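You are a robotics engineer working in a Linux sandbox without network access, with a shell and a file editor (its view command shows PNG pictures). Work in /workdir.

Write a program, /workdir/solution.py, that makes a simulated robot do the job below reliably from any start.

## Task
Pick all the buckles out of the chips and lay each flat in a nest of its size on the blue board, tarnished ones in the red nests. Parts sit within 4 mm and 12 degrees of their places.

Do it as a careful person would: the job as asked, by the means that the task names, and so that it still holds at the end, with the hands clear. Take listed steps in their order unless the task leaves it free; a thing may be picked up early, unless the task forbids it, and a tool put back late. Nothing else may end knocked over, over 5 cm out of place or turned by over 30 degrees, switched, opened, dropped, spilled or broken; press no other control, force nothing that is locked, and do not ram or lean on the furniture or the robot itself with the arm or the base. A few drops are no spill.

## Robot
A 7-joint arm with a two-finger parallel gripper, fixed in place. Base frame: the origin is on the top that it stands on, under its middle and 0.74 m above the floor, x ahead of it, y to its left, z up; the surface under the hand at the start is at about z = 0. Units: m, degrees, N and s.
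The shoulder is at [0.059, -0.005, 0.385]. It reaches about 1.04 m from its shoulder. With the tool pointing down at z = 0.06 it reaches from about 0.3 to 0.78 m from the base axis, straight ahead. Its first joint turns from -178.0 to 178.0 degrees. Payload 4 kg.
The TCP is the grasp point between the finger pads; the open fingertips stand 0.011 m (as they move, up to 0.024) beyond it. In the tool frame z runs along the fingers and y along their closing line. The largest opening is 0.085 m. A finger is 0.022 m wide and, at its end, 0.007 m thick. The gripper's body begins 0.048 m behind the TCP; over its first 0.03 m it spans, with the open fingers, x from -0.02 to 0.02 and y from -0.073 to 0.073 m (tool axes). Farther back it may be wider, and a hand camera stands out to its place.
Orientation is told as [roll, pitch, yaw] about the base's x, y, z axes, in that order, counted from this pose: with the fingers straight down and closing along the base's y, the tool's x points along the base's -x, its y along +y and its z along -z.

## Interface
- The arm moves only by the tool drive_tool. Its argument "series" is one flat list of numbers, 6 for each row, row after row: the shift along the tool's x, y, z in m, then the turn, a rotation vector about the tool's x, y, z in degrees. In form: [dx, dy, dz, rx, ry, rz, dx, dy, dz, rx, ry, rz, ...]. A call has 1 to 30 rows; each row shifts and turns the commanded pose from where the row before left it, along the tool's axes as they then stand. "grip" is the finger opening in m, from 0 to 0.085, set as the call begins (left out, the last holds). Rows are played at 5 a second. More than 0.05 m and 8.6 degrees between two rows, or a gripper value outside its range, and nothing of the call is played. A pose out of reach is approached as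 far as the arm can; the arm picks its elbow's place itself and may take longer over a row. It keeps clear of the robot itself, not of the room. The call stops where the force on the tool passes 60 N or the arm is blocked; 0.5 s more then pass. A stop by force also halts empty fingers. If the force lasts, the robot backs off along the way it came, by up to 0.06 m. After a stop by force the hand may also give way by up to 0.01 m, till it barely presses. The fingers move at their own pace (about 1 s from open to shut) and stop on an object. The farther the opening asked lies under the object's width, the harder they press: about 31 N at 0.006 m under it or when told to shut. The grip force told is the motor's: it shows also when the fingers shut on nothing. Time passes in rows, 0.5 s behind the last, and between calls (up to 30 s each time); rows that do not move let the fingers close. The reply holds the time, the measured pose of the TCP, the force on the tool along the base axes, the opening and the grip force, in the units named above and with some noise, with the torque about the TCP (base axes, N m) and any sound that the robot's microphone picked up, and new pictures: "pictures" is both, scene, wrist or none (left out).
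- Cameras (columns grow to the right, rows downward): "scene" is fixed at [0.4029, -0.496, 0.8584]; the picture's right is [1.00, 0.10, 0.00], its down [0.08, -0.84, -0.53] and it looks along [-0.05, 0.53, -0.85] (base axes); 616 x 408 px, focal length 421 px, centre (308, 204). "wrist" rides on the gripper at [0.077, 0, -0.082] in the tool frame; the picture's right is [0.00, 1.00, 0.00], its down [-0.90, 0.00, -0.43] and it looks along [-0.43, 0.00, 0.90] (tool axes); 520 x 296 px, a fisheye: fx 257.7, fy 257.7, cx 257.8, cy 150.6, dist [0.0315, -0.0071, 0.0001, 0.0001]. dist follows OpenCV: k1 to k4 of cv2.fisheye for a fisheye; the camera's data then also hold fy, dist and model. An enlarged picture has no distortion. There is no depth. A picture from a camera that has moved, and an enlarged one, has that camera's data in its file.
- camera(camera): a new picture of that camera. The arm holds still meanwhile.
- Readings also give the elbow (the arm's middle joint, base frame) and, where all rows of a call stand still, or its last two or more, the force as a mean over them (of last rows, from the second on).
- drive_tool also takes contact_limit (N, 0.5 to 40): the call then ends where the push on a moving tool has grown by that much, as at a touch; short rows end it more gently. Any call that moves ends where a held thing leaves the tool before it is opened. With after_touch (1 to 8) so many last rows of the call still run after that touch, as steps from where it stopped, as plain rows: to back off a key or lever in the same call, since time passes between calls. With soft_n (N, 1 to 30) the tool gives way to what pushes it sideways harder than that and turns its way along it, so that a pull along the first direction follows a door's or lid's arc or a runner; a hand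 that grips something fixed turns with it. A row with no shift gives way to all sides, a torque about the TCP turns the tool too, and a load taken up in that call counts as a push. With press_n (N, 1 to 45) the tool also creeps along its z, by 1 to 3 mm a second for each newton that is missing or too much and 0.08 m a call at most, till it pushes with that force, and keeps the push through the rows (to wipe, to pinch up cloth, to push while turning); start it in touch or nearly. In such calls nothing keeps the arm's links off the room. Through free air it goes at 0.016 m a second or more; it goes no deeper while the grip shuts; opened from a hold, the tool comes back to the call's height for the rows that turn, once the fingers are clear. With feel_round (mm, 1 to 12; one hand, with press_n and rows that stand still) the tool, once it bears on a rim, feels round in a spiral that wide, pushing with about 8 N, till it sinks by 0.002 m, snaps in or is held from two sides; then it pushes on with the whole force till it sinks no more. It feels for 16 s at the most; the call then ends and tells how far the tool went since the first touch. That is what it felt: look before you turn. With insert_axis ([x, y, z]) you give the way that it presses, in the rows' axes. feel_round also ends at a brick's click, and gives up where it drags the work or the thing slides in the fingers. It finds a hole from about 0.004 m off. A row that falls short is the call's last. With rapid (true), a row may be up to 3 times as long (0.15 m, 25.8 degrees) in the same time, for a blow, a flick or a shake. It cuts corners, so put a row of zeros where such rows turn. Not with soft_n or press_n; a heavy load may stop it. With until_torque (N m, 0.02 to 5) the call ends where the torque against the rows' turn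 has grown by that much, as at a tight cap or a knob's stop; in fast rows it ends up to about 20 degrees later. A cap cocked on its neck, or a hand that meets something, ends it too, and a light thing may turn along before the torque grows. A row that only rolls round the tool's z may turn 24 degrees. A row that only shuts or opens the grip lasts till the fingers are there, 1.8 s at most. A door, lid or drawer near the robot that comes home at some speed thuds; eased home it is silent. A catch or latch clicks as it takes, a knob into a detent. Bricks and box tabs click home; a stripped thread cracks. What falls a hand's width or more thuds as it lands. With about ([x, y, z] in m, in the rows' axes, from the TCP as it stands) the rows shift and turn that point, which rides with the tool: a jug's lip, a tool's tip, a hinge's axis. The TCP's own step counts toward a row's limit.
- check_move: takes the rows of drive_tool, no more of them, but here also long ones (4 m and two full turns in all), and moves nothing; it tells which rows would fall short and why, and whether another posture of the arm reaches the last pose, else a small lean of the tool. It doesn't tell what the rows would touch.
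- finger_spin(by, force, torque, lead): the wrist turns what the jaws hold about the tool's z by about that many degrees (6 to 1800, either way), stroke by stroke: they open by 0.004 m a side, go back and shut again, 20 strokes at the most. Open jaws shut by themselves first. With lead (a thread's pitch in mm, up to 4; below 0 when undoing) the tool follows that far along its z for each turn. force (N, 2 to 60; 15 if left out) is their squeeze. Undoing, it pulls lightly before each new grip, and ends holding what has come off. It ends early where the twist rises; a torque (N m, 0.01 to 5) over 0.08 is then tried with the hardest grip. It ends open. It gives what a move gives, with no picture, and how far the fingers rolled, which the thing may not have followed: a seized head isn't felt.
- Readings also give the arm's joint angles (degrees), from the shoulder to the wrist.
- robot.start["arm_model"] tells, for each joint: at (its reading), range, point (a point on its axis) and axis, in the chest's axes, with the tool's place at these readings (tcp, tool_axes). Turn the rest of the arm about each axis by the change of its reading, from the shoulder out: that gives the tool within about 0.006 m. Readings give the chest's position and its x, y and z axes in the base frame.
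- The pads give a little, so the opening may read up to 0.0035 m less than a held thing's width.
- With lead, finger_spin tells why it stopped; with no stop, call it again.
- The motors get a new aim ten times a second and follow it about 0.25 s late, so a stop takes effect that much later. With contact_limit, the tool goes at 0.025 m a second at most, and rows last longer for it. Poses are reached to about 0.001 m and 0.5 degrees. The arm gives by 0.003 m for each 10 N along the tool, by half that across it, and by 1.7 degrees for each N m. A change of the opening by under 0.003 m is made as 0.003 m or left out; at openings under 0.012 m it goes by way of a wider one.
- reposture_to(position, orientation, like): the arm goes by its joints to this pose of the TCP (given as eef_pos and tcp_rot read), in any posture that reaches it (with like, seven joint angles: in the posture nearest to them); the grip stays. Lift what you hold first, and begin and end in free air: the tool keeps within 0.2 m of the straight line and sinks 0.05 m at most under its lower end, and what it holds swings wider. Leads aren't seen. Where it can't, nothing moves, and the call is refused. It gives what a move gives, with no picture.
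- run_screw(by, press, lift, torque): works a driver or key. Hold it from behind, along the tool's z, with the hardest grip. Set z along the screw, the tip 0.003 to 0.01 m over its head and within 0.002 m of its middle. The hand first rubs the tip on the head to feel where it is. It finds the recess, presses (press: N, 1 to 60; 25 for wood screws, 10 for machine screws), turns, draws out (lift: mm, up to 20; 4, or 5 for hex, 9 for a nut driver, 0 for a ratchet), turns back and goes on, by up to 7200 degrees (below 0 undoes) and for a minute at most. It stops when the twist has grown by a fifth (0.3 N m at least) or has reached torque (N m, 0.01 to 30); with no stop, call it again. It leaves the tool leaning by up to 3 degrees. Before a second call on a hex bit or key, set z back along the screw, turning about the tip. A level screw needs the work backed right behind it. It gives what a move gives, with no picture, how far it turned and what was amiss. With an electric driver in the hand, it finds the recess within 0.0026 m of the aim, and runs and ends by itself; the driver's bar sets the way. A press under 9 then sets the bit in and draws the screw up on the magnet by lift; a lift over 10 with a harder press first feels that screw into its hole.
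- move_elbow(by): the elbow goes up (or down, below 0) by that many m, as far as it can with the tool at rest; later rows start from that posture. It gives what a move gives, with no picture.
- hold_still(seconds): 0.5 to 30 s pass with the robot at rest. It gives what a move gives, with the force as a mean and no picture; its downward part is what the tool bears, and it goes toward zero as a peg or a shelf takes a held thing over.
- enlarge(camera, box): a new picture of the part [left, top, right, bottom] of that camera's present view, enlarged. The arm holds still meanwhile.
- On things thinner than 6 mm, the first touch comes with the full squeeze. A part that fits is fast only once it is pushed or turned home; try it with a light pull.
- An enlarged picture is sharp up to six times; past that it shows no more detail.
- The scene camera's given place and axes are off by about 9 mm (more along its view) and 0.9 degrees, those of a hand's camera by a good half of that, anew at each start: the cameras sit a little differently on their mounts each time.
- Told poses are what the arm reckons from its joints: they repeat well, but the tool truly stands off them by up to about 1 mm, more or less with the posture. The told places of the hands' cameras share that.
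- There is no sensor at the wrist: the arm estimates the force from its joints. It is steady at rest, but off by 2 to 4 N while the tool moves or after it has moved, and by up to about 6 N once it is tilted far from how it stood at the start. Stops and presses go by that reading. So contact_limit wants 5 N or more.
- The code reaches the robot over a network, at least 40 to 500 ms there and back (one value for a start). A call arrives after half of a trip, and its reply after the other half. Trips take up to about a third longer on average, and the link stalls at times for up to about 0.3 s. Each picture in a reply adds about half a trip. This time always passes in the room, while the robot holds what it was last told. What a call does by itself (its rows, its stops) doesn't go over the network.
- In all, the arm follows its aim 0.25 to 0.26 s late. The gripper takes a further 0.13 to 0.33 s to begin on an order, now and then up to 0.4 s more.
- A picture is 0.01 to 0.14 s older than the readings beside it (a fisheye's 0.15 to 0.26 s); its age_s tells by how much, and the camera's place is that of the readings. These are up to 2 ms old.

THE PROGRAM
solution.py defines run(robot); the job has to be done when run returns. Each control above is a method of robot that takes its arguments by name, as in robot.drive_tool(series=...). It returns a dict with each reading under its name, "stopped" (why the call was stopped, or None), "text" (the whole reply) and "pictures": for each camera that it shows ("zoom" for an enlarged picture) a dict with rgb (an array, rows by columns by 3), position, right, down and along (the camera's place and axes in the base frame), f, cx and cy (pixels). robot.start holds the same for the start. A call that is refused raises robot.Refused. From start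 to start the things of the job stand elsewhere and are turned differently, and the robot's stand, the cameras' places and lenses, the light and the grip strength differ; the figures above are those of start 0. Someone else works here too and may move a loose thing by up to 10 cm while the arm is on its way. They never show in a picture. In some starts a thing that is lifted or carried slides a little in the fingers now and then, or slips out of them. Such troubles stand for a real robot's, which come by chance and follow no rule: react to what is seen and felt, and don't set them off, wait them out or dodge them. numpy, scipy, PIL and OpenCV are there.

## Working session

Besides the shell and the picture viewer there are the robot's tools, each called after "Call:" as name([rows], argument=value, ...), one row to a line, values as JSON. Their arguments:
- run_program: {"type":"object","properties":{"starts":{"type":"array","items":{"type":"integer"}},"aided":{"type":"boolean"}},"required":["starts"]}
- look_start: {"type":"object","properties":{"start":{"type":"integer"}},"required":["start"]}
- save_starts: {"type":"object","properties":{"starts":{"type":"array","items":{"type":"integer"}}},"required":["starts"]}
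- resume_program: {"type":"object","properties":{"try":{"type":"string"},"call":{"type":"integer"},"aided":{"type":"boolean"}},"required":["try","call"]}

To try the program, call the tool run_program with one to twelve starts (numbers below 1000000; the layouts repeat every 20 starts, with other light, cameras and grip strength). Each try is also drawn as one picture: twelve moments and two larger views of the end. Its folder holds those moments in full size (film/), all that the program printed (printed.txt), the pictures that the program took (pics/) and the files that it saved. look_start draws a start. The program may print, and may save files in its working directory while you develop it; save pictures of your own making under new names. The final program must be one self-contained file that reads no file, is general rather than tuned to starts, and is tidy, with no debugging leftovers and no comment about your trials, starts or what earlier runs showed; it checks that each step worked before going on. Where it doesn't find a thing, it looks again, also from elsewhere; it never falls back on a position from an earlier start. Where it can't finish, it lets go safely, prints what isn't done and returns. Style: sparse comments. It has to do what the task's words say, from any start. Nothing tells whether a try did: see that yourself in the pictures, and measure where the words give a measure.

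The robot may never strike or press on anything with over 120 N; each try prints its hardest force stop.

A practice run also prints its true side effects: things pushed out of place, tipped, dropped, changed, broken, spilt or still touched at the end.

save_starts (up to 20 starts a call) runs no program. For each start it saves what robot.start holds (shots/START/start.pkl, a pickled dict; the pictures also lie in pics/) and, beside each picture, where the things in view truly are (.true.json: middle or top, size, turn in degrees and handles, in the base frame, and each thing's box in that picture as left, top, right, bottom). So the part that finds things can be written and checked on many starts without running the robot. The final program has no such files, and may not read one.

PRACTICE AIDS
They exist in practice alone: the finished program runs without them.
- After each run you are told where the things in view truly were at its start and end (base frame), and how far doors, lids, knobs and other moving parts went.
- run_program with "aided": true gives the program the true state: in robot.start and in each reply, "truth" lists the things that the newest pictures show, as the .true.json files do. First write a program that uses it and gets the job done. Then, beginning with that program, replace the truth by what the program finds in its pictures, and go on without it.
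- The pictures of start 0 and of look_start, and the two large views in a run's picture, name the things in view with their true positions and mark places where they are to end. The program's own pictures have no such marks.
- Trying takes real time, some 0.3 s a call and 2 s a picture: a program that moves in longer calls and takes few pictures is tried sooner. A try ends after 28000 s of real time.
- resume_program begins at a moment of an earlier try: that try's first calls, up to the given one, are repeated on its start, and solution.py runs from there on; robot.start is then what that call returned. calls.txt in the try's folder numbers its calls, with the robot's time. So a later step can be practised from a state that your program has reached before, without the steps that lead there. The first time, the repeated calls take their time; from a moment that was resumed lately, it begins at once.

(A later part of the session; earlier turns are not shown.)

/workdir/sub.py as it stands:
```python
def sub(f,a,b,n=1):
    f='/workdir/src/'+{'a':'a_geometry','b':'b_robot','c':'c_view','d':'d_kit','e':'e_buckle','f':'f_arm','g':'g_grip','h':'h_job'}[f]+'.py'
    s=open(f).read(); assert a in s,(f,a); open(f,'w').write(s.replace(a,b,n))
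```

View /workdir/v/a.png

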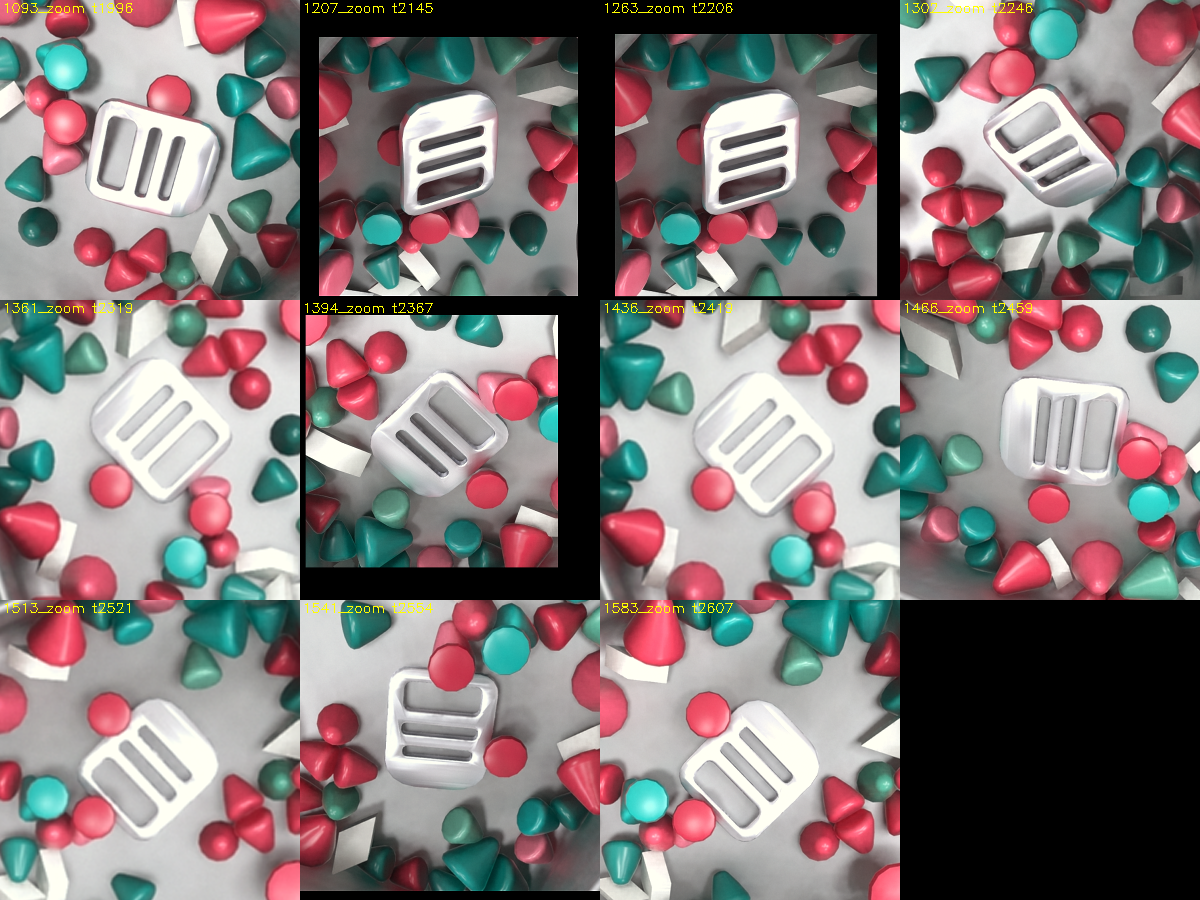

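```bash
cd /workdir && ls && wc -l src/* && cat build.py && cat cutter.py
```

```text
ba0.py
build.py
cal.pkl
core.py
cutter.py
data.py
dr.py
e1.py
e2.py
e3.py
e4.py
e5.py
e6.py
e7.py
e8.py
e9.py
fitboard.py
fitbuckle.py
fp.py
head.py
keep_011.py
kin.py
lf.py
lg.sh
lh.sh
lib.py
lq.sh
m.py
p1.py
pics
runs
rv.py
sd.py
sh.py
shots
shots.py
slips.py
solution.py
src
src_011
src_014
src_016
src_018
src_020
src_021
src_021b
src_022
src_023
src_024
st.py
start0
sub.py
t1.py
t10.py
t11.py
t12.py
t13.py
t14.py
t15.py
t16.py
t17.py
t18.py
t19.py
t2.py
t20.py
t21.py
t22.py
t23.py
t24.py
t25.py
t26.py
t27.py
t28.py
t29.py
t3.py
t30.py
t31.py
t32.py
t33.py
t34.py
t35.py
t36.py
t37.py
t38.py
t39.py
t4.py
t40.py
t41.py
t42.py
t43.py
t44.py
t45.py
t46.py
t47.py
t48.py
t49.py
t5.py
t50.py
t51.py
t52.py
t53.py
t6.py
t60.py
t7.py
t8.py
t9.py
tr.py
truemount.pkl
tu.py
v
why.py
x_chips.py
x_collect.py
x_drop.py
x_exp.py
x_full.py
x_hard.py
x_mix.py
x_tidy.py
   137 src/a_geometry.py
   144 src/b_robot.py
   179 src/c_view.py
   290 src/d_kit.py
   300 src/e_buckle.py
   287 src/f_arm.py
   268 src/g_grip.py
   722 src/h_job.py
  2327 total
import sys, glob, re
DEV = '''
import time as _time
_LOG = []
def note(*a):
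    if not _LOG: _LOG.extend([open('log.txt', 'w'), _time.time()])
    _LOG[0].write('%4d ' % (_time.time() - _LOG[1]) + ' '.join(str(x) for x in a) + '\\n'); _LOG[0].flush()
    if _time.time() - _LOG[1] > LIMIT: raise KeyboardInterrupt
LIMIT = 3600
def truth(job, point, nest=None):
    things = [k for k in job.arm.shot.get('truth') or [] if apart(k['centre'], point) < 0.03]
    if not things: return ''
    k = min(things, key=lambda k: np.linalg.norm(k['centre'] - point))
    if nest: return f"| TRUE {((job.room.board.pose @ nest.seat).local(k['centre']) / MM).round(1)} yaw {wrap(k['yaw'] - job.room.board.pose.yaw):.0f} tilt {k['tilt']} z {k['foot_top_z']}"
    return f"| true {k['name'][:4]} {(np.array(k['centre']) / MM).round()} yaw {k['yaw']} tilt {k['tilt']}"
def robot_keys(arm): return set(arm.robot.start) | {'stopped', 'text', 'pictures', 'truth'}
_KEPT = []
def keep(job, tag, b, v):
    if tag == 'inspect' and len(b.guesses) < 7 and b.score > 0.5: return
    import pickle, os
    os.makedirs('views', exist_ok=True); _KEPT.append(0)
    pickle.dump(dict(tag=tag, t=int(_time.time() - _LOG[1]), size=b.size, pose=(b.pose.p, b.pose.R), guesses=[(g.p, g.R) for g in b.guesses], pic=dict(job.arm.shot['pictures']['zoom']), tool=(v.tool.p, v.tool.R), opening=v.opening, mount=v.mount.copy(), gains=job.arm.gains, truth=job.arm.shot.get('truth'), board=(job.room.board.pose.p, job.room.board.pose.R)), open('views/%03d.pkl' % len(_KEPT), 'wb'))
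np.set_printoptions(suppress=True, linewidth=200, legacy='1.25')
'''
TAIL = '''
_run = run
def run(robot):
    try: _run(robot)
    except KeyboardInterrupt: print('TIME LIMIT')
    except Exception:
        import traceback; open('error.txt', 'w').write(traceback.format_exc()); print('CRASH', traceback.format_exc().splitlines()[-1])
'''
parts = sorted(glob.glob('/workdir/src/[a-y]_*.py'))
text = ''.join(open(p).read() for p in parts)
mode = sys.argv[1] if len(sys.argv) > 1 else 'dev'
if mode == 'final':
    open('/workdir/solution.py', 'w').write(''.join(l for l in text.splitlines(True) if '# DEV' not in l))
else:
    open('/workdir/core.py', 'w').write(text + '\n\ndef note(*a): print(*a)\nnp.set_printoptions(suppress=True, linewidth=200, legacy="1.25")\n')
    if mode != 'core':
        open('/workdir/solution.py', 'w').write(text + DEV + (open(mode).read() if mode != 'dev' else '') + TAIL)
from sub import sub
import glob
def cut(k, a, b, new):
    p = glob.glob(f'/workdir/src/{k}_*.py')[0]; s = open(p).read(); assert s.count(a) == 1, (a, s.count(a))
    i = s.index(a); j = s.index(b, i) if b else len(s)
    open(p, 'w').write(s[:i] + new + s[j:])
```

```bash
cd /workdir && cat src/a_geometry.py src/b_robot.py src/c_view.py
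```

```text
"""Picks the buckles out of the chips and lays each in a nest of its size on the blue board."""
import contextlib
import copy
import itertools

import cv2
import numpy as np
from scipy import fft
from scipy.optimize import least_squares
from scipy.spatial.transform import Rotation

MM = 0.001
UP = np.array([0.0, 0.0, 1.0])
DOWN = np.diag([-1.0, 1.0, -1.0])


# ---------------------------------------------------------------- geometry

def turn(vector):
    return cv2.Rodrigues(np.asarray(vector, float))[0]


def turn_vector(R):
    return Rotation.from_matrix(R).as_rotvec()


def about(axis, degrees):
    return turn(np.eye(3)['xyz'.index(axis)] * np.radians(degrees))


def unit(v):
    return v / (np.linalg.norm(v, axis=-1, keepdims=True) + 1e-12)


def bearing(v):
    return np.degrees(np.arctan2(v[1], v[0]))


def wrap(degrees):
    return (degrees + 180) % 360 - 180


def apart(a, b):
    return np.hypot(a[0] - b[0], a[1] - b[1])


def swing(a, b):
    """The rotation vector of the shortest turn from direction a to direction b."""
    axis = np.cross(a, b)
    return unit(axis) * np.arctan2(np.linalg.norm(axis), a @ b)


def aimed(heading, lean=0.0):
    """Tool axes with the camera looking along the heading and the wrist leaning that way."""
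    return about('z', heading) @ DOWN @ about('y', lean)


class Pose:
    def __init__(self, p=(0, 0, 0), R=np.eye(3)):
        self.p, self.R = np.array(p, float), R

    def __matmul__(self, other):
        return Pose(self(other.p), self.R @ other.R)

    def __call__(self, points):
        return np.asarray(points) @ self.R.T + self.p

    def local(self, points):
        return (np.asarray(points) - self.p) @ self.R

    def inverse(self):
        return Pose(-self.p @ self.R, self.R.T)

    def shifted(self, by):
        return Pose(self.p + by, self.R)

    def at_height(self, z):
        return Pose((self.p[0], self.p[1], z), self.R)

    def nudged(self, by):
        return self @ Pose(by[:3], turn(by[3:6]))

    @property
    def yaw(self):
        return bearing((turn(swing(self.R[:, 2], UP)) @ self.R)[:, 0])

    @property
    def tilt(self):
        return np.degrees(np.arccos(np.clip(self.R[2, 2], -1, 1)))


def box(xs, ys, zs):
    return np.sort([xs, ys, zs], axis=1).T


def box_gap(points, corners):
    d = np.maximum(corners[0] - points, points - corners[1])
    return np.linalg.norm(np.maximum(d, 0), axis=-1) + np.minimum(d.max(-1), 0)


def box_points(corners, step):
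    axes = [np.linspace(a, b, 2 + int((b - a) / step)) for a, b in corners.T]
    grid = np.stack(np.meshgrid(*axes), -1).reshape(-1, 3)
    return grid[box_gap(grid, corners) > -1e-9]


def hidden(eye, points, boxes):
    """Which of the points lie behind one of the boxes."""
    slope = 1 / (eye - points + 1e-12)
    result = np.zeros(len(points), bool)
    for low, high in boxes:
        a, b = (low + 0.15 * MM - points) * slope, (high - 0.15 * MM - points) * slope
        enter, leave = np.minimum(a, b).max(1), np.maximum(a, b).min(1)
        result |= (leave > enter) & (leave > 0) & (enter < 1)
    return result


def rounded(half_width, y0, y1, r0, r1, step):
    """Points round a rounded rectangle, with their outward normals."""
    corners = [(half_width - r1, y1 - r1, r1), (r1 - half_width, y1 - r1, r1),
               (r0 - half_width, y0 + r0, r0), (half_width - r0, y0 + r0, r0)]
    points, normals = [], []
    for i, (x, y, r) in enumerate(corners):
        count = max(1, round(r * np.pi / 2 / step))
        for angle in (i + (np.arange(count) + 0.5) / count) * np.pi / 2:
            normals.append(np.array([np.cos(angle), np.sin(angle)]))
            points.append((x, y) + r * normals[-1])
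        normal = np.array([np.cos((i + 1) * np.pi / 2), np.sin((i + 1) * np.pi / 2)])
        x2, y2, r2 = corners[(i + 1) % 4]
        a, b = (x, y) + r * normal, (x2, y2) + r2 * normal
        count = round(np.linalg.norm(b - a) / step)
        for share in (np.arange(count) + 0.5) / max(count, 1):
            normals.append(normal)
            points.append(a + share * (b - a))
    return np.array(points), np.array(normals)


# ---------------------------------------------------------------- the robot's own shape

SHOULDER = np.array([0.06, 0.0, 0.385])
UPPER_ARM, FOREARM, WRIST_TO_TCP = 0.421, 0.314, 0.31
BASE_PLATE = box((-0.08, 0.12), (-0.13, 0.22), (0.0685, 0.10))
BASE_POSTS = [((0.0, 0.0), 0.115, 0.0, 0.07), ((0.06, 0.0), 0.06, 0.1, 0.45),
              ((-0.058, 0.175), 0.034, 0.1, 1.2), ((-0.058, 0.175), 0.045, 0.1, 0.108)]
CAMERA = Pose((0.0768, 0.0, -0.0814), about('y', -25.5) @ about('z', 90))
WIDE_OPEN = 0.085
PAD = 0.011
PLAY, PINCH, SQUEEZE = 0.006, 0.0032, 0.007  # how much wider or narrower than a thing the fingers are asked to be


def fingertip(opening):
    """How far the fingertips stand beyond the TCP."""
    return 0.011 + 0.05715 * (np.sqrt(1 - (opening / 0.1143 - 0.0924) ** 2) - 0.759)


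def hand_boxes(opening):
    tip, inner, links = fingertip(opening), opening / 2, 0.052 + opening / 4
    boxes = [box((-PAD, PAD), (s * inner, s * (inner + 0.0075)), (tip - 0.038, tip)) for s in (-1, 1)]
    boxes += [box((-0.0135, 0.0135), (s * inner, s * (inner + 0.02)), (-0.04, tip - 0.036)) for s in (-1, 1)]
    return boxes + [box((-0.0175, 0.0175), (-links, links), (-0.057, -0.036)),
                    box((-0.0195, 0.0195), (-links, links), (-0.10, -0.057)),
                    box((-0.035, 0.035), (-0.035, 0.035), (-0.16, -0.10)),
                    box((0.058, 0.096), (-0.016, 0.016), (-0.10, -0.066)),
                    box((0.03, 0.08), (-0.05, 0.05), (-0.165, -0.14)),
                    box((-0.052, -0.033), (-0.017, 0.017), (-0.117, -0.08))]


class Hand:
    """The hand and wrist as points with radii, in the tool frame."""
    shapes = {}

    def __init__(self, opening):
        boxes = hand_boxes(opening)
        self.fingers = np.vstack([box_points(b, 0.004) for b in boxes[:2]])
        ends = np.vstack([box_points(b, 1.5 * MM) for b in boxes[:2]])
        self.tips = ends[ends[:, 2] > fingertip(opening) - 0.013]
        self.soles = ends[ends[:, 2] > fingertip(opening) - 1e-6][::3]
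        body = np.vstack([box_points(b, 0.008) for b in boxes[2:]])
        wrist = [(0, 0, z) for z in np.arange(-0.19, -0.33, -0.02)]
        self.body = np.vstack([body, wrist])
        self.radii = np.r_[np.zeros(len(body)), np.full(len(wrist), 0.048)]

    @classmethod
    def at(cls, opening):
        key = round(opening / MM)
        if key not in cls.shapes:
            cls.shapes[key] = cls(key * MM)
        return cls.shapes[key]


def wrist_of(tool):
    return tool.p - WRIST_TO_TCP * tool.R[:, 2]


def high_elbow(tool):
    """The highest place of the elbow, from the shoulder."""
    arm = wrist_of(tool) - SHOULDER
    span = np.linalg.norm(arm)
    along = min((UPPER_ARM ** 2 - FOREARM ** 2 + span ** 2) / (2 * span), UPPER_ARM)
    return unit(arm) * along + unit(UP - arm * arm[2] / span ** 2) * np.sqrt(UPPER_ARM ** 2 - along ** 2)


def elbow_lead(tool):
    """How far the high elbow stands out toward the wrist; with little of that it swings aside."""
    return high_elbow(tool)[:2] @ unit((wrist_of(tool) - SHOULDER)[:2])


def within_reach(tool):
    """Whether the arm gets there without folding its wrist too far or tipping back over its shoulder."""
    arm = wrist_of(tool) - SHOULDER
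    return (0.256 < np.linalg.norm(arm) < 0.715 and np.hypot(*arm[:2]) > 0.17 and elbow_lead(tool) > 0.06
            and unit(arm - high_elbow(tool)) @ tool.R[:, 2] > np.cos(np.radians(108)))


def base_gap(points):
    gap = box_gap(points, BASE_PLATE)
    for centre, radius, bottom, top in BASE_POSTS:
        beside = np.linalg.norm(points[:, :2] - centre, axis=1) - radius
        gap = np.minimum(gap, np.maximum.reduce([beside, bottom - points[:, 2], points[:, 2] - top]))
    return gap


def lean_and_heading(R):
    lean = swing(-UP, R[:, 2])
    return lean, bearing(-(turn(-lean) @ R)[:, 0])


def azimuth(tool):
    return bearing(wrist_of(tool) - SHOULDER)


def winding(tool):
    """The hand's heading against the arm's; the last joint ends where it passes 0 or 360."""
    return (lean_and_heading(tool.R)[1] - azimuth(tool)) % 360


def between(a, b, step, degrees, twist=None):
    """Evenly spaced poses from a to b, the heading changing by twist on the way."""
    (lean_a, heading_a), (lean_b, heading_b) = lean_and_heading(a.R), lean_and_heading(b.R)
    if twist is None:
        twist = wrap(heading_b - heading_a)
    angle = np.hypot(twist, np.degrees(np.linalg.norm(lean_b - lean_a))) * 1.05
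    count = max(1, int(np.ceil(max(np.linalg.norm(b.p - a.p) / step, angle / degrees))))
    return [Pose(a.p + s * (b.p - a.p), turn(lean_a + s * (lean_b - lean_a)) @ aimed(heading_a + s * twist))
            for s in np.arange(1, count + 1) / count]


def way_between(a, b, step=0.035, degrees=8):
    """The poses from one stop to another, each given as a pose and its winding."""
    return between(a[0], b[0], step, degrees, b[1] - a[1] + wrap(azimuth(b[0]) - azimuth(a[0])))


def stops_between(a, b, count, spread, random):
    """Stops drawn round the way from a to b, the smallest detours first."""
    leans, stops = [lean_and_heading(stop[0].R)[0] for stop in (a, b)], []
    for share in random.uniform(-0.3, 1.3, count):
        along, leaning, wound = np.clip(share + random.normal(0, (0, 0.3, 0.3)), 0, 1)
        place = a[0].p + along * (b[0].p - a[0].p) + spread * (random.normal(size=3) + 0.7 * UP)
        lean = turn((leans[0] + leaning * (leans[1] - leans[0])) * min(random.uniform(0, 1.5), 1))
        wound = a[1] + wound * (b[1] - a[1])
        stops.append((Pose(place, lean @ aimed(wound + azimuth(Pose(place, lean @ DOWN)))), wound))
    return sorted(stops, key=lambda stop: effort(a, stop) + effort(stop, b))


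def effort(a, b):
    return np.linalg.norm(np.r_[a[0].p - b[0].p, 0.3 * (a[0].R[:, 2] - b[0].R[:, 2]), (a[1] - b[1]) / 500])


def short_steps(a, b):
    """Poses up to b, none farther from the one before than a row may go."""
    step = a.inverse() @ b
    by = np.r_[step.p, turn_vector(step.R)]
    count = 1 + int(max(np.linalg.norm(by[:3]) / 0.049, np.degrees(np.linalg.norm(by[3:])) / 8.5))
    return [a.nudged(by * (i + 1) / count) for i in range(count)]


def rows_along(start, path):
    steps = [a.inverse() @ b for a, b in zip([start] + path, path)]
    return [[float(x) for x in np.r_[s.p, np.degrees(turn_vector(s.R))]] for s in steps]


# ---------------------------------------------------------------- pictures

class View:
    """A picture with its camera; mount corrects the camera's told pose and gains its colour cast."""

    def __init__(self, picture, tool=None, opening=WIDE_OPEN, mount=np.zeros(6), gains=np.ones(3)):
        axes = np.array([picture['right'], picture['down'], picture['along']], float).T
        u, _, vt = np.linalg.svd(axes)
        self.told = Pose(picture['position'], u @ vt)
        self.rgb = (picture['rgb'] * gains).astype(np.float32)
        self.f, self.centre = picture['f'], np.array([picture['cx'], picture['cy']])
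        self.dist = picture['dist'] if picture.get('model') == 'fisheye' else None
        self.size = np.array(self.rgb.shape[1::-1])
        self.tool, self.opening, self.mount = tool, opening, mount
        self.cache = {}

    @property
    def pose(self):
        return self.told.nudged(self.mount)

    def project(self, points, pose=None):
        q = (pose or self.pose).local(points)
        if self.dist is None:
            return self.centre + self.f * q[..., :2] / np.maximum(q[..., 2:], 1e-4)
        r = np.linalg.norm(q[..., :2], axis=-1, keepdims=True) + 1e-12
        angle = np.arctan2(r, q[..., 2:])
        bent = angle * np.polyval([*self.dist[::-1], 1], angle ** 2)
        return self.centre + self.f * q[..., :2] * bent / r

    def inside(self, pixels, margin=2):
        return ((pixels > margin) & (pixels < self.size - 1 - margin)).all(-1)

    def shows(self, points):
        """Which points are in the picture and not behind the hand or under the robot's base."""
        eye = self.pose.p
        seen = self.inside(self.project(points)) & ~hidden(eye, points, [BASE_PLATE]) & (base_gap(points) > 0)
        if self.tool is not None:
            grown = [b + [[-MM], [MM]] for b in hand_boxes(self.opening)[:6]]
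            seen &= ~hidden(self.tool.local(eye), self.tool.local(points), grown)
        return seen

    def sample(self, image, pixels):
        pixels = np.asarray(pixels, np.float32)
        if pixels.size == 0:
            return np.zeros(pixels.shape[:-1] + image.shape[2:])
        if pixels.ndim == 2:
            return self.sample(image, pixels[None])[0]
        return cv2.remap(image, pixels[..., 0], pixels[..., 1], cv2.INTER_LINEAR, borderMode=cv2.BORDER_REPLICATE)

    def colour(self, name):
        if 'blue' not in self.cache:
            smooth = cv2.GaussianBlur(self.rgb / 255, (0, 0), 0.8)
            hue, saturation, value = cv2.split(cv2.cvtColor(smooth, cv2.COLOR_RGB2HSV))
            for key, middle, spread, least in COLOURS:
                mask = (np.abs(wrap(hue - middle)) < spread) & (saturation > least) & (value > 0.07)
                self.cache[key] = mask.astype(np.float32)
            self.cache.update(saturation=saturation, value=value)
            self.cache['chip'] = np.maximum(self.cache['pink'], self.cache['teal'])
            self.cache['board'] = np.maximum(self.cache['blue'], self.cache['red'])
            red, green, blue = cv2.split(np.log(smooth + 0.05))
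            self.cache['redness'] = np.log((smooth[..., 0] + 0.1) / (smooth[..., 1] + 0.1))
            self.cache['blueness'] = blue - green
            self.cache['tarnish'] = np.minimum((red - blue) / 2, green - blue)
        return self.cache[name]

    @property
    def gradients(self):
        """The structure tensor of the logarithmic colours."""
        if 'gradients' not in self.cache:
            image = cv2.GaussianBlur(np.log(self.rgb + 20), (0, 0), 0.9)
            gy, gx = np.gradient(image, axis=(0, 1))
            self.cache['gradients'] = np.dstack([(gx * gx).mean(2), (gx * gy).mean(2), (gy * gy).mean(2)])
        return self.cache['gradients']

    def edge_strength(self, pixels, normals):
        xx, xy, yy = np.moveaxis(self.sample(self.gradients, pixels), -1, 0)
        nx, ny = normals[..., 0], normals[..., 1]
        across = np.maximum(xx * nx * nx + 2 * xy * nx * ny + yy * ny * ny, 0)
        return np.maximum(np.sqrt(across) - np.sqrt(np.maximum(xx + yy - across, 0)), 0)

    def outline(self, points, tangents, pose=None):
        pixels = self.project(points, pose)
        along = unit(self.project(points + 1e-4 * tangents, pose) - pixels)
        return pixels, along[:, ::-1] * (1, -1)


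COLOURS = [('blue', 225, 22, 0.25), ('red', 5, 15, 0.45), ('pink', 346, 11, 0.36), ('teal', 168, 24, 0.40)]


def fit_edges(model, start, spread, reaches, contrast):
    """Moves the parameters until the model's edges lie on the pictures' edges.

    model(x) gives (view, camera pose, points, tangents) for each picture; spread is how far
    each parameter is expected to be from start, and reaches how many metres to search."""
    x = np.array(start, float)
    spread = np.asarray(spread, float)
    for reach in reaches:
        now = model(x)
        tried = [model(x + d) for d in np.diag(spread * 1e-3)]
        slopes, offsets, likelihoods, widths = [], [], [], []
        for i, (view, camera, points, tangents) in enumerate(now):
            if len(points) == 0:
                continue
            pixels, normals = view.outline(points, tangents, camera)
            width = max(0.7, reach * view.f / np.linalg.norm(points.mean(0) - camera.p) / 2)
            steps = np.linspace(-2.5 * width, 2.5 * width, 41)
            profile = view.edge_strength(pixels[:, None] + steps[:, None] * normals[:, None], normals[:, None])
            profile = cv2.GaussianBlur(profile.astype(np.float32), (5, 1), 0.25 / (steps[1] - steps[0]) + 0.3)
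            before, middle, after = profile[:, :-2], profile[:, 1:-1], profile[:, 2:]
            peak = (middle > before) & (middle >= after) & view.inside(pixels)[:, None]
            shift = np.clip((after - before) / (4 * middle - 2 * before - 2 * after + 1e-9), -0.5, 0.5)
            offsets.append(steps[1:-1] + shift * (steps[1] - steps[0]))
            likelihoods.append(peak * middle ** 2 / (middle ** 2 + contrast ** 2) * (1 + np.minimum(middle / contrast, 4)) / 3)
            slopes.append(np.stack([((view.project(t[i][2], t[i][1]) - pixels) * normals).sum(1) for t in tried], 1) * 1e3)
            widths.append(np.full(len(points), width))
        if not slopes:
            break
        J, offset, likelihood = np.vstack(slopes), np.vstack(offsets), np.vstack(likelihoods)
        width, step = np.concatenate(widths), np.zeros(len(x))
        for _ in range(4):
            weight = likelihood * np.exp(-0.5 * ((offset - (J @ step)[:, None]) / width[:, None]) ** 2)
            weight /= (weight.sum(1, keepdims=True) + 0.15) * (2 * width[:, None]) ** 2
            normal = J.T @ (J * weight.sum(1, keepdims=True)) + np.eye(len(x))
            step = np.linalg.solve(normal, J.T @ (weight * offset).sum(1) - (x - start) / spread)
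        x += step * spread
    return x


def edge_support(view, points, tangents, contrast):
    """For each point, from 0 to 1, how clearly an edge of its direction runs through it."""
    pixels, normals = view.outline(points, tangents)
    strength = view.edge_strength(pixels, normals)
    return strength ** 2 / (strength ** 2 + contrast ** 2)


def best_outline(poses, points, inward, views):
    """The pose at which a grey or white thing's outline parts it best from the green table."""
    total = np.zeros(len(poses))
    for view in views:
        seen = view.shows(poses[len(poses) // 2](points))
        for side in (1, -1):
            places = np.stack([pose(points[seen] + side * inward[seen]) for pose in poses])
            total += side * np.clip(view.sample(view.colour('redness'), view.project(places)), -0.2, 0.02).sum(1)
    return poses[int(total.argmax())]


def floor_grid(centre, half, step, z):
    xs = np.arange(-half, half + step / 2, step)
    x, y = np.meshgrid(xs + centre[0], xs + centre[1])
    return np.dstack([x, y, np.full_like(x, z)])


def colour_map(views, name, grid):
    """On a grid of places, the share of the pictures that show that colour there, and where any shows them."""
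    total, count = np.zeros(grid.shape[:2], np.float32), np.zeros(grid.shape[:2], np.float32)
    for view in views:
        seen = view.shows(grid.reshape(-1, 3)).reshape(grid.shape[:2])
        total += seen * view.sample(view.colour(name), view.project(grid))
        count += seen
    return total / np.maximum(count, 1), count > 0


def best_placement(grid, maps, pattern, half):
    """The level pose at which pattern(x, y), one weight for each map, agrees best with the maps."""
    step = grid[0, 1, 0] - grid[0, 0, 0]
    cells = int(half / step)
    patch = floor_grid((0, 0), cells * step, step, 0)
    stack = cv2.copyMakeBorder(np.dstack(maps).astype(np.float32), *[cells] * 4, cv2.BORDER_CONSTANT)
    best = (-np.inf, None)
    for yaw in range(0, 360, 3):
        local = patch @ about('z', yaw)
        template = np.dstack(pattern(local[..., 0], local[..., 1])).astype(np.float32)
        _, score, _, (column, row) = cv2.minMaxLoc(cv2.matchTemplate(stack, template, cv2.TM_CCORR))
        score /= np.maximum(template, 0).sum()
        if score > best[0]:
            best = (score, Pose(grid[row, column] * (1, 1, 0), about('z', yaw)))
    return best
```

```bash
cd /workdir && cat src/d_kit.py
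```

```text
# ---------------------------------------------------------------- board and tray

SIZES = {'small': np.array([28.0, 33.0, 4.0]) * MM, 'medium': np.array([35.0, 41.3, 5.0]) * MM,
         'large': np.array([45.0, 53.1, 6.0]) * MM}
BOARD_HALF = np.array([0.1495, 0.129])
BOARD_TOP, SEAT, REST, WALL_TOP = 0.0114, 0.0163, 0.018, 0.0242
OVER_WALL = WALL_TOP + 0.7 * MM
BOARD_FITTINGS = [box((-0.06, 0.06), (-0.132, -0.127), (0, 0.013))] + [
    box((s * 0.135, s * 0.15), (t * 0.114, t * 0.129), (0.01, 0.017)) for s in (-1, 1) for t in (-1, 1)]
BOARD_BULK = [box(*np.outer(BOARD_HALF, (-1, 1)), (0, BOARD_TOP)), box((-0.129, 0.129), (-0.118, 0), (0, WALL_TOP)),
              box((-0.137, 0.137), (-0.012, 0.12), (0, WALL_TOP))]
NEST_PITCH = 0.0722
NEST_ROWS = [('small', -0.09395), ('small', -0.04197), ('medium', 0.01615), ('large', 0.0865)]
RELIEF_CELLS = 1240
BOARD_CONTRAST = 0.02
TRAY_HALF, TRAY_RIM, TRAY_FLOOR, CHIP_TOP = np.array([0.1825, 0.139]), 0.036, 0.004, 0.018


class Nest:
    def __init__(self, size, x, y, red):
        self.size, self.red = size, red
        self.place = np.array([x, y, 0.0])
        self.seat = Pose(self.place + (REST + SIZES[size][2] / 2) * UP)
        self.kind = 'tarnished' if red else size
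        self.buckle, self.tries, self.grips = None, 0, None
        width, length, _ = SIZES[size] / 2
        outer, end, gap, pad = width + 4.37 * MM, length + 4.45 * MM, 0.55 * length, width - 3.25 * MM
        self.half = np.array([outer, end])
        top, stub, wall, bevel = 2.15 * MM, 3.76 * MM, 3.47 * MM, WALL_TOP - 3.3 * MM
        self.boxes = [box((-pad, pad), (-length, length), (0, SEAT))]
        lines = []
        for s in (-1, 1):
            self.boxes += [box((-outer, outer), (s * end, s * (end - top)), (0, WALL_TOP)),
                           box((-outer, outer), (s * end, s * (end - wall)), (0, bevel))]
            for y, z, half in ((end, WALL_TOP, outer), (end - top, WALL_TOP, pad), (end, BOARD_TOP, outer),
                               (end - wall, SEAT, pad)):
                lines.append(((-0.9 * half, s * y, z), (0.9 * half, s * y, z), 8))
            lines.append(((s * pad, -gap, SEAT), (s * pad, gap, SEAT), 8))
            for t in (-1, 1):
                self.boxes += [box((t * outer, t * (outer - top)), (s * gap, s * end), (0, WALL_TOP)),
                               box((t * outer, t * (outer - stub)), (s * gap, s * end), (0, bevel))]
                for x, z in ((outer, WALL_TOP), (outer - top, WALL_TOP), (outer - stub, BOARD_TOP), (outer, BOARD_TOP)):
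                    lines.append(((t * x, s * (gap + MM), z), (t * x, s * (end - 4.5 * MM), z), 4))
                lines.append(((t * (outer - 0.6 * MM), s * gap, WALL_TOP), (t * (outer - 1.4 * MM), s * gap, WALL_TOP), 2))
        self.boxes = [b + self.place for b in self.boxes]
        self.points = np.vstack([np.linspace(a, b, n) for a, b, n in lines]) + self.place
        self.tangents = np.vstack([[unit(np.subtract(b, a))] * n for a, b, n in lines])


class Board:
    """The board's x runs along its rows of nests, its y from the small nests to the large."""

    def __init__(self, pose):
        self.pose = pose
        self.nests = [Nest(size, (column - 1.5) * NEST_PITCH, y, row == 0 and column >= 2)
                      for row, (size, y) in enumerate(NEST_ROWS) for column in range(4)]
        self.relief = np.zeros((RELIEF_CELLS, RELIEF_CELLS), np.float32)
        for corners in BOARD_BULK[:1] + [b for n in self.nests for b in n.boxes]:
            (x0, y0), (x1, y1) = self.cells(corners + [[-0.4 * MM], [0.4 * MM]])
            self.relief[x0:x1 + 1, y0:y1 + 1] = np.maximum(self.relief[x0:x1 + 1, y0:y1 + 1], corners[1, 2])

    @staticmethod
    def cells(local):
        return np.clip(local[:, :2] / (0.25 * MM) + RELIEF_CELLS / 2, 0, RELIEF_CELLS - 1).astype(int)

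    def height(self, points):
        return self.relief[tuple(self.cells(self.pose.local(points)).T)]

    @classmethod
    def find(cls, views):
        grid = floor_grid((0.2, 0), 0.7, 0.005, SEAT)
        blue, seen = colour_map(views, 'blue', grid)
        red = colour_map(views, 'red', grid)[0]
        red_nests = [n for n in cls(Pose()).nests if n.red]

        def pattern(x, y):
            beyond = np.maximum(abs(x) - BOARD_HALF[0], abs(y) - BOARD_HALF[1])
            nests = sum((abs(x - n.place[0]) < n.half[0]) & (abs(y - n.place[1]) < n.half[1]) for n in red_nests)
            return (beyond < 0) * (1.0 - nests) - 2.0 * ((beyond > 0) & (beyond < 0.02)), 8.0 * nests

        score, pose = best_placement(grid, [(blue - 0.3) * seen / 0.7, red], pattern, 0.23)
        note('board', round(score, 2), pose.p.round(3), round(pose.yaw))  # DEV
        return cls(pose) if score > 0.3 else None

    def edges(self, view, nests, pose=None):
        """The points and tangents of those nests that the picture shows, in the board's frame."""
        pose = pose or self.pose
        eye, points, tangents = pose.local(view.pose.p), [], []
        for nest in nests:
            near = [n for n in self.nests if apart(n.place, nest.place) < 0.071]
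            seen = ~hidden(eye, nest.points, [b for n in near for b in n.boxes])
            points.append(nest.points[seen])
            tangents.append(nest.tangents[seen])
        points, tangents = np.vstack(points), np.vstack(tangents)
        plain = cv2.erode(view.colour('board'), np.ones((5, 5)))
        seen = view.shows(pose(points)) & (view.sample(plain, view.project(pose(points))) > 0.9)
        return points[seen], tangents[seen]

    def align(self, view, nests, reach):
        """The shift along the board that lays these nests best on the picture's edges, or None."""
        points, tangents = self.edges(view, nests)
        if len(points) < 40:
            return None
        shifts = floor_grid((0, 0), reach, max(reach / 35, 0.25 * MM), 0).reshape(-1, 3)
        _, normals = view.outline(self.pose(points), tangents @ self.pose.R.T)
        strength = view.edge_strength(view.project(self.pose(points + shifts[:, None])), normals)
        return shifts[(strength ** 2 / (strength ** 2 + BOARD_CONTRAST ** 2)).mean(1).argmax()]

    def refine(self, view, nests, pose, spread, reaches):
        points, tangents = self.edges(view, nests, pose)
        camera = view.pose

        def model(x):
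            moved = pose.nudged(x)
            return [(view, camera, moved(points), tangents @ moved.R.T)]

        return pose.nudged(fit_edges(model, np.zeros(6), spread, reaches, BOARD_CONTRAST))

    def seen_in(self, view, point):
        """The board's pose as this picture shows it near the point."""
        nests = [n for n in self.nests if apart(self.pose(n.place), point) < 0.1]
        return self.refine(view, nests, self.pose, [0.7 * MM, 0.7 * MM, 0.4 * MM, 1e-4, 1e-4, 0.002],
                           np.array([0.8, 0.6, 0.5]) * MM)

    def sighting(self, view, reach):
        """Points of the board and where the picture shows them, or None."""
        shifts = [(nest.place + SEAT * UP, self.align(view, [nest], reach)) for nest in self.nests]
        shifts = [(place, shift) for place, shift in shifts if shift is not None]
        if len(shifts) < 4:
            return None
        places, shifts = map(np.array, zip(*shifts))
        pixels = view.project(self.pose(places + shifts))
        spread = np.array([0.02, 0.02, 0.01, 0.01, 0.01, 0.04])
        fit = least_squares(lambda x: np.r_[(view.project(self.pose.nudged(x)(places)) - pixels).ravel(), x / spread],
                            np.r_[np.median(shifts, axis=0), 0, 0, 0], x_scale=spread, loss='soft_l1')
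        pose = self.refine(view, self.nests, self.pose.nudged(fit.x), spread, np.array([1.5, 1, 1, 0.7, 0.7]) * MM)
        points, tangents = self.edges(view, self.nests, pose)
        support = edge_support(view, pose(points), tangents @ pose.R.T, BOARD_CONTRAST).mean()
        note('  board view', len(places), len(points), support.round(2), pose.p.round(4), round(pose.yaw, 2), round(pose.tilt, 2))  # DEV
        return (view, points[::5], view.project(pose(points[::5]))) if support > 0.45 else None

    def calibrate(self, views, mount):
        """Fits the board's pose and the camera's mount to pictures from several sides."""
        for reach in (0.024, 0.005):
            sightings = [s for s in (self.sighting(view, reach) for view in views) if s]
            if len(sightings) < 3:
                return False

            def misses(x):
                pose = self.pose.nudged([x[6], x[7], 0, 0, 0, x[8]])
                return [(view.project(pose(points), view.told.nudged(x)) - pixels) / view.f
                        * np.linalg.norm(pose(points.mean(0)) - view.told.p) for view, points, pixels in sightings]

            def residuals(x):
                return np.concatenate([np.r_[m.mean(0) / (0.5 * MM), (m - m.mean(0)).ravel() / (0.1 * MM * len(m) ** 0.5)]
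                                       for m in misses(x)] + [x[:3] / 0.004, x[3:6] / 0.006])

            x = least_squares(residuals, np.r_[mount, 0, 0, 0], x_scale=0.01).x
            worst = max(np.linalg.norm(m, axis=1).mean() for m in misses(x))
            note('calibrated', (x[:3] / MM).round(2), np.degrees(x[3:6]).round(2), 'miss', [(np.linalg.norm(m, axis=1).mean() / MM).round(2) for m in misses(x)])  # DEV
            mount[:] = x[:6]
            self.pose = self.pose.nudged([x[6], x[7], 0, 0, 0, x[8]])
        note('board at', self.pose.p.round(4), round(self.pose.yaw, 2))  # DEV
        return worst < 1.5 * MM


class Tray:
    """The tray's x runs along its length, its y away from the robot."""

    def __init__(self, pose):
        self.pose = pose if pose.R[:, 1] @ pose.p > 0 else pose @ Pose(R=about('z', 180))

    @classmethod
    def find(cls, views):
        grid = floor_grid((0.3, 0), 0.65, 0.004, 0.01)
        chips, seen = colour_map(views, 'chip', grid)
        chips += colour_map(views, 'red', grid)[0]
        heap = np.minimum(cv2.GaussianBlur(cv2.morphologyEx(chips, cv2.MORPH_CLOSE, np.ones((7, 7))), (0, 0), 1) / 0.2, 1)

        def pattern(x, y):
            beyond = np.maximum(abs(x) - TRAY_HALF[0], abs(y) - TRAY_HALF[1])
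            return [1.0 * (beyond < -0.01) - 2.0 * ((beyond > 0.005) & (beyond < 0.035))]

        score, pose = best_placement(grid, [(heap - 0.3) * seen / 0.7], pattern, 0.28)
        note('tray', round(score, 2), pose.p.round(3), round(pose.yaw))  # DEV
        return cls(pose) if score > 0.3 else None

    def align(self, views, steps):
        points, normals = rounded(TRAY_HALF[0], -TRAY_HALF[1], TRAY_HALF[1], 0.012, 0.012, 0.01)
        points, normals = np.c_[points, np.full(len(points), TRAY_RIM)], np.c_[normals, np.zeros(len(points))]
        for step in steps:
            tries = [self.pose.nudged(np.array([x, y, 0, 0, 0, 4 * yaw]) * step)
                     for x, y, yaw in itertools.product(range(-3, 4), range(-3, 4), range(-2, 3))]
            self.pose = best_outline(tries, points, -step * normals, views)
        note('tray aligned', self.pose.p.round(4), round(self.pose.yaw, 1))  # DEV

    def gains(self, views):
        """The factors on red, green and blue that make the tray's floor grey."""
        floor = self.pose(floor_grid((0, 0), 0.11, 0.002, 0.005).reshape(-1, 3))
        colours = np.vstack([view.sample(view.rgb, view.project(floor[view.shows(floor)])) for view in views])
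        high, low = colours.max(1), colours.min(1)
        grey = colours[(low > 0.75 * high) & (low > 40) & (high < 235)]
        return np.median(grey.mean(1, keepdims=True) / grey, axis=0) if len(grey) > 100 else np.ones(3)

    def holds(self, point, margin=0.0):
        return (np.abs(self.pose.local(point)[..., :2]) < TRAY_HALF - margin).all(-1)


class Sheet:
    """The leaning card behind the board; its frame lies at the middle of its lower edge, z up its face."""

    def __init__(self, board):
        self.foot = board.pose @ Pose((0.14, 0.168, 0))
        self.half = 0.33

    @property
    def pose(self):
        return self.foot @ Pose(R=about('x', -21))

    def align(self, views):
        self.half = 0.212
        lean = about('x', -21)
        lower = [((x, 0, 0), (0, 0, 1)) for x in np.linspace(-0.2, 0.2, 40)]
        sides = [((s * self.half, 0, z), (-s, 0, 0)) for s in (-1, 1) for z in np.linspace(0.01, 0.16, 20)]
        points, inward = (np.array(part) @ lean.T for part in zip(*lower, *sides))
        for step, count in ((0.005, 22), (0.002, 5)):
            tries = [self.foot.nudged(np.array([x, y, 0, 0, 0, 5 * yaw]) * step)
                     for x, y, yaw in itertools.product(range(-count, count + 1), range(-5, 6), range(-3, 4))]
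            self.foot = best_outline(tries, points, 0.004 * inward, views)

    def gap(self, points):
        x, y, z = self.pose.local(points).T
        outside = np.array([abs(x) - self.half, -y, z - 0.305])
        return np.linalg.norm(np.maximum(outside, 0), axis=0) + np.minimum(outside.max(0), 0)


class Room:
    """What is known of the things that the hand has to keep clear of."""

    def __init__(self):
        self.board = self.tray = self.sheet = None
        self.snags = np.zeros((0, 4))  # x, y, z and a weight, where a finger may have been stopped

    def ground(self, points):
        """The height of the table, tray or board under the points."""
        tray = np.where(self.tray.holds(points, 0.011), TRAY_FLOOR, TRAY_RIM * self.tray.holds(points, -0.002))
        return np.maximum(tray, self.board.height(points))

    def rise(self, points):
        """How far the points have to rise to be above the ground."""
        return (self.ground(points) - points[:, 2]).max()

    def is_open(self, place):
        """Whether bare table lies all round the place."""
        return base_gap(place[None])[0] > 0.07 and not self.ground(floor_grid(place, 0.036, 0.006, 0).reshape(-1, 3)).any()

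    def hindrance(self, place, shift):
        """How much stands in the way of a thing that is drawn so far, and round the place where it ends."""
        end = place + shift
        path = np.vstack([floor_grid(point, 0.012, 0.004, 0).reshape(-1, 3) for point in np.linspace(place, end, 4)[1:]])
        around = floor_grid(end, 0.045, 0.006, 0).reshape(-1, 3)
        leeway = np.r_[base_gap(np.array([end, (*end[:2], BASE_PLATE[:, 2].mean())])), self.sheet.gap(end[None])]
        return (12 * np.maximum(self.ground(path) - place[2], 0).mean() + 3 * self.ground(around).mean()
                - 0.6 * np.minimum(leeway, 0.13).sum())

    def gap(self, points):
        gap = np.minimum(base_gap(points), points[:, 2])
        if self.tray:
            beyond = (np.abs(self.tray.pose.local(points)[:, :2]) - TRAY_HALF).max(1)
            gap = np.minimum.reduce([gap, np.maximum(np.abs(beyond + 0.004) - 0.004, points[:, 2] - TRAY_RIM),
                                     np.maximum(beyond, points[:, 2] - CHIP_TOP - 0.008)])
        if self.board:
            local = self.board.pose.local(points)
            gap = np.minimum.reduce([gap, *(box_gap(local, corners) for corners in BOARD_BULK),
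                                     box_gap(abs(local), BOARD_FITTINGS[-1]),
                                     self.sheet.gap(points), 0.355 - local[:, 1], local[:, 0] + 0.35])
        return gap

    def body_gap(self, tool, opening):
        """The room round all of the hand but the fingers, which only have to keep off the robot."""
        hand = Hand.at(opening)
        return min((self.gap(tool(hand.body)) - hand.radii).min(), base_gap(tool(hand.fingers)).min())

    def clearance(self, tool, opening, load=np.zeros((0, 3))):
        return min(self.body_gap(tool, opening), self.gap(tool(np.vstack([Hand.at(opening).fingers, load]))).min())

    def admits(self, tool, *openings):
        return within_reach(tool) and all(self.body_gap(tool, opening) > 2.2 * MM for opening in openings)
```

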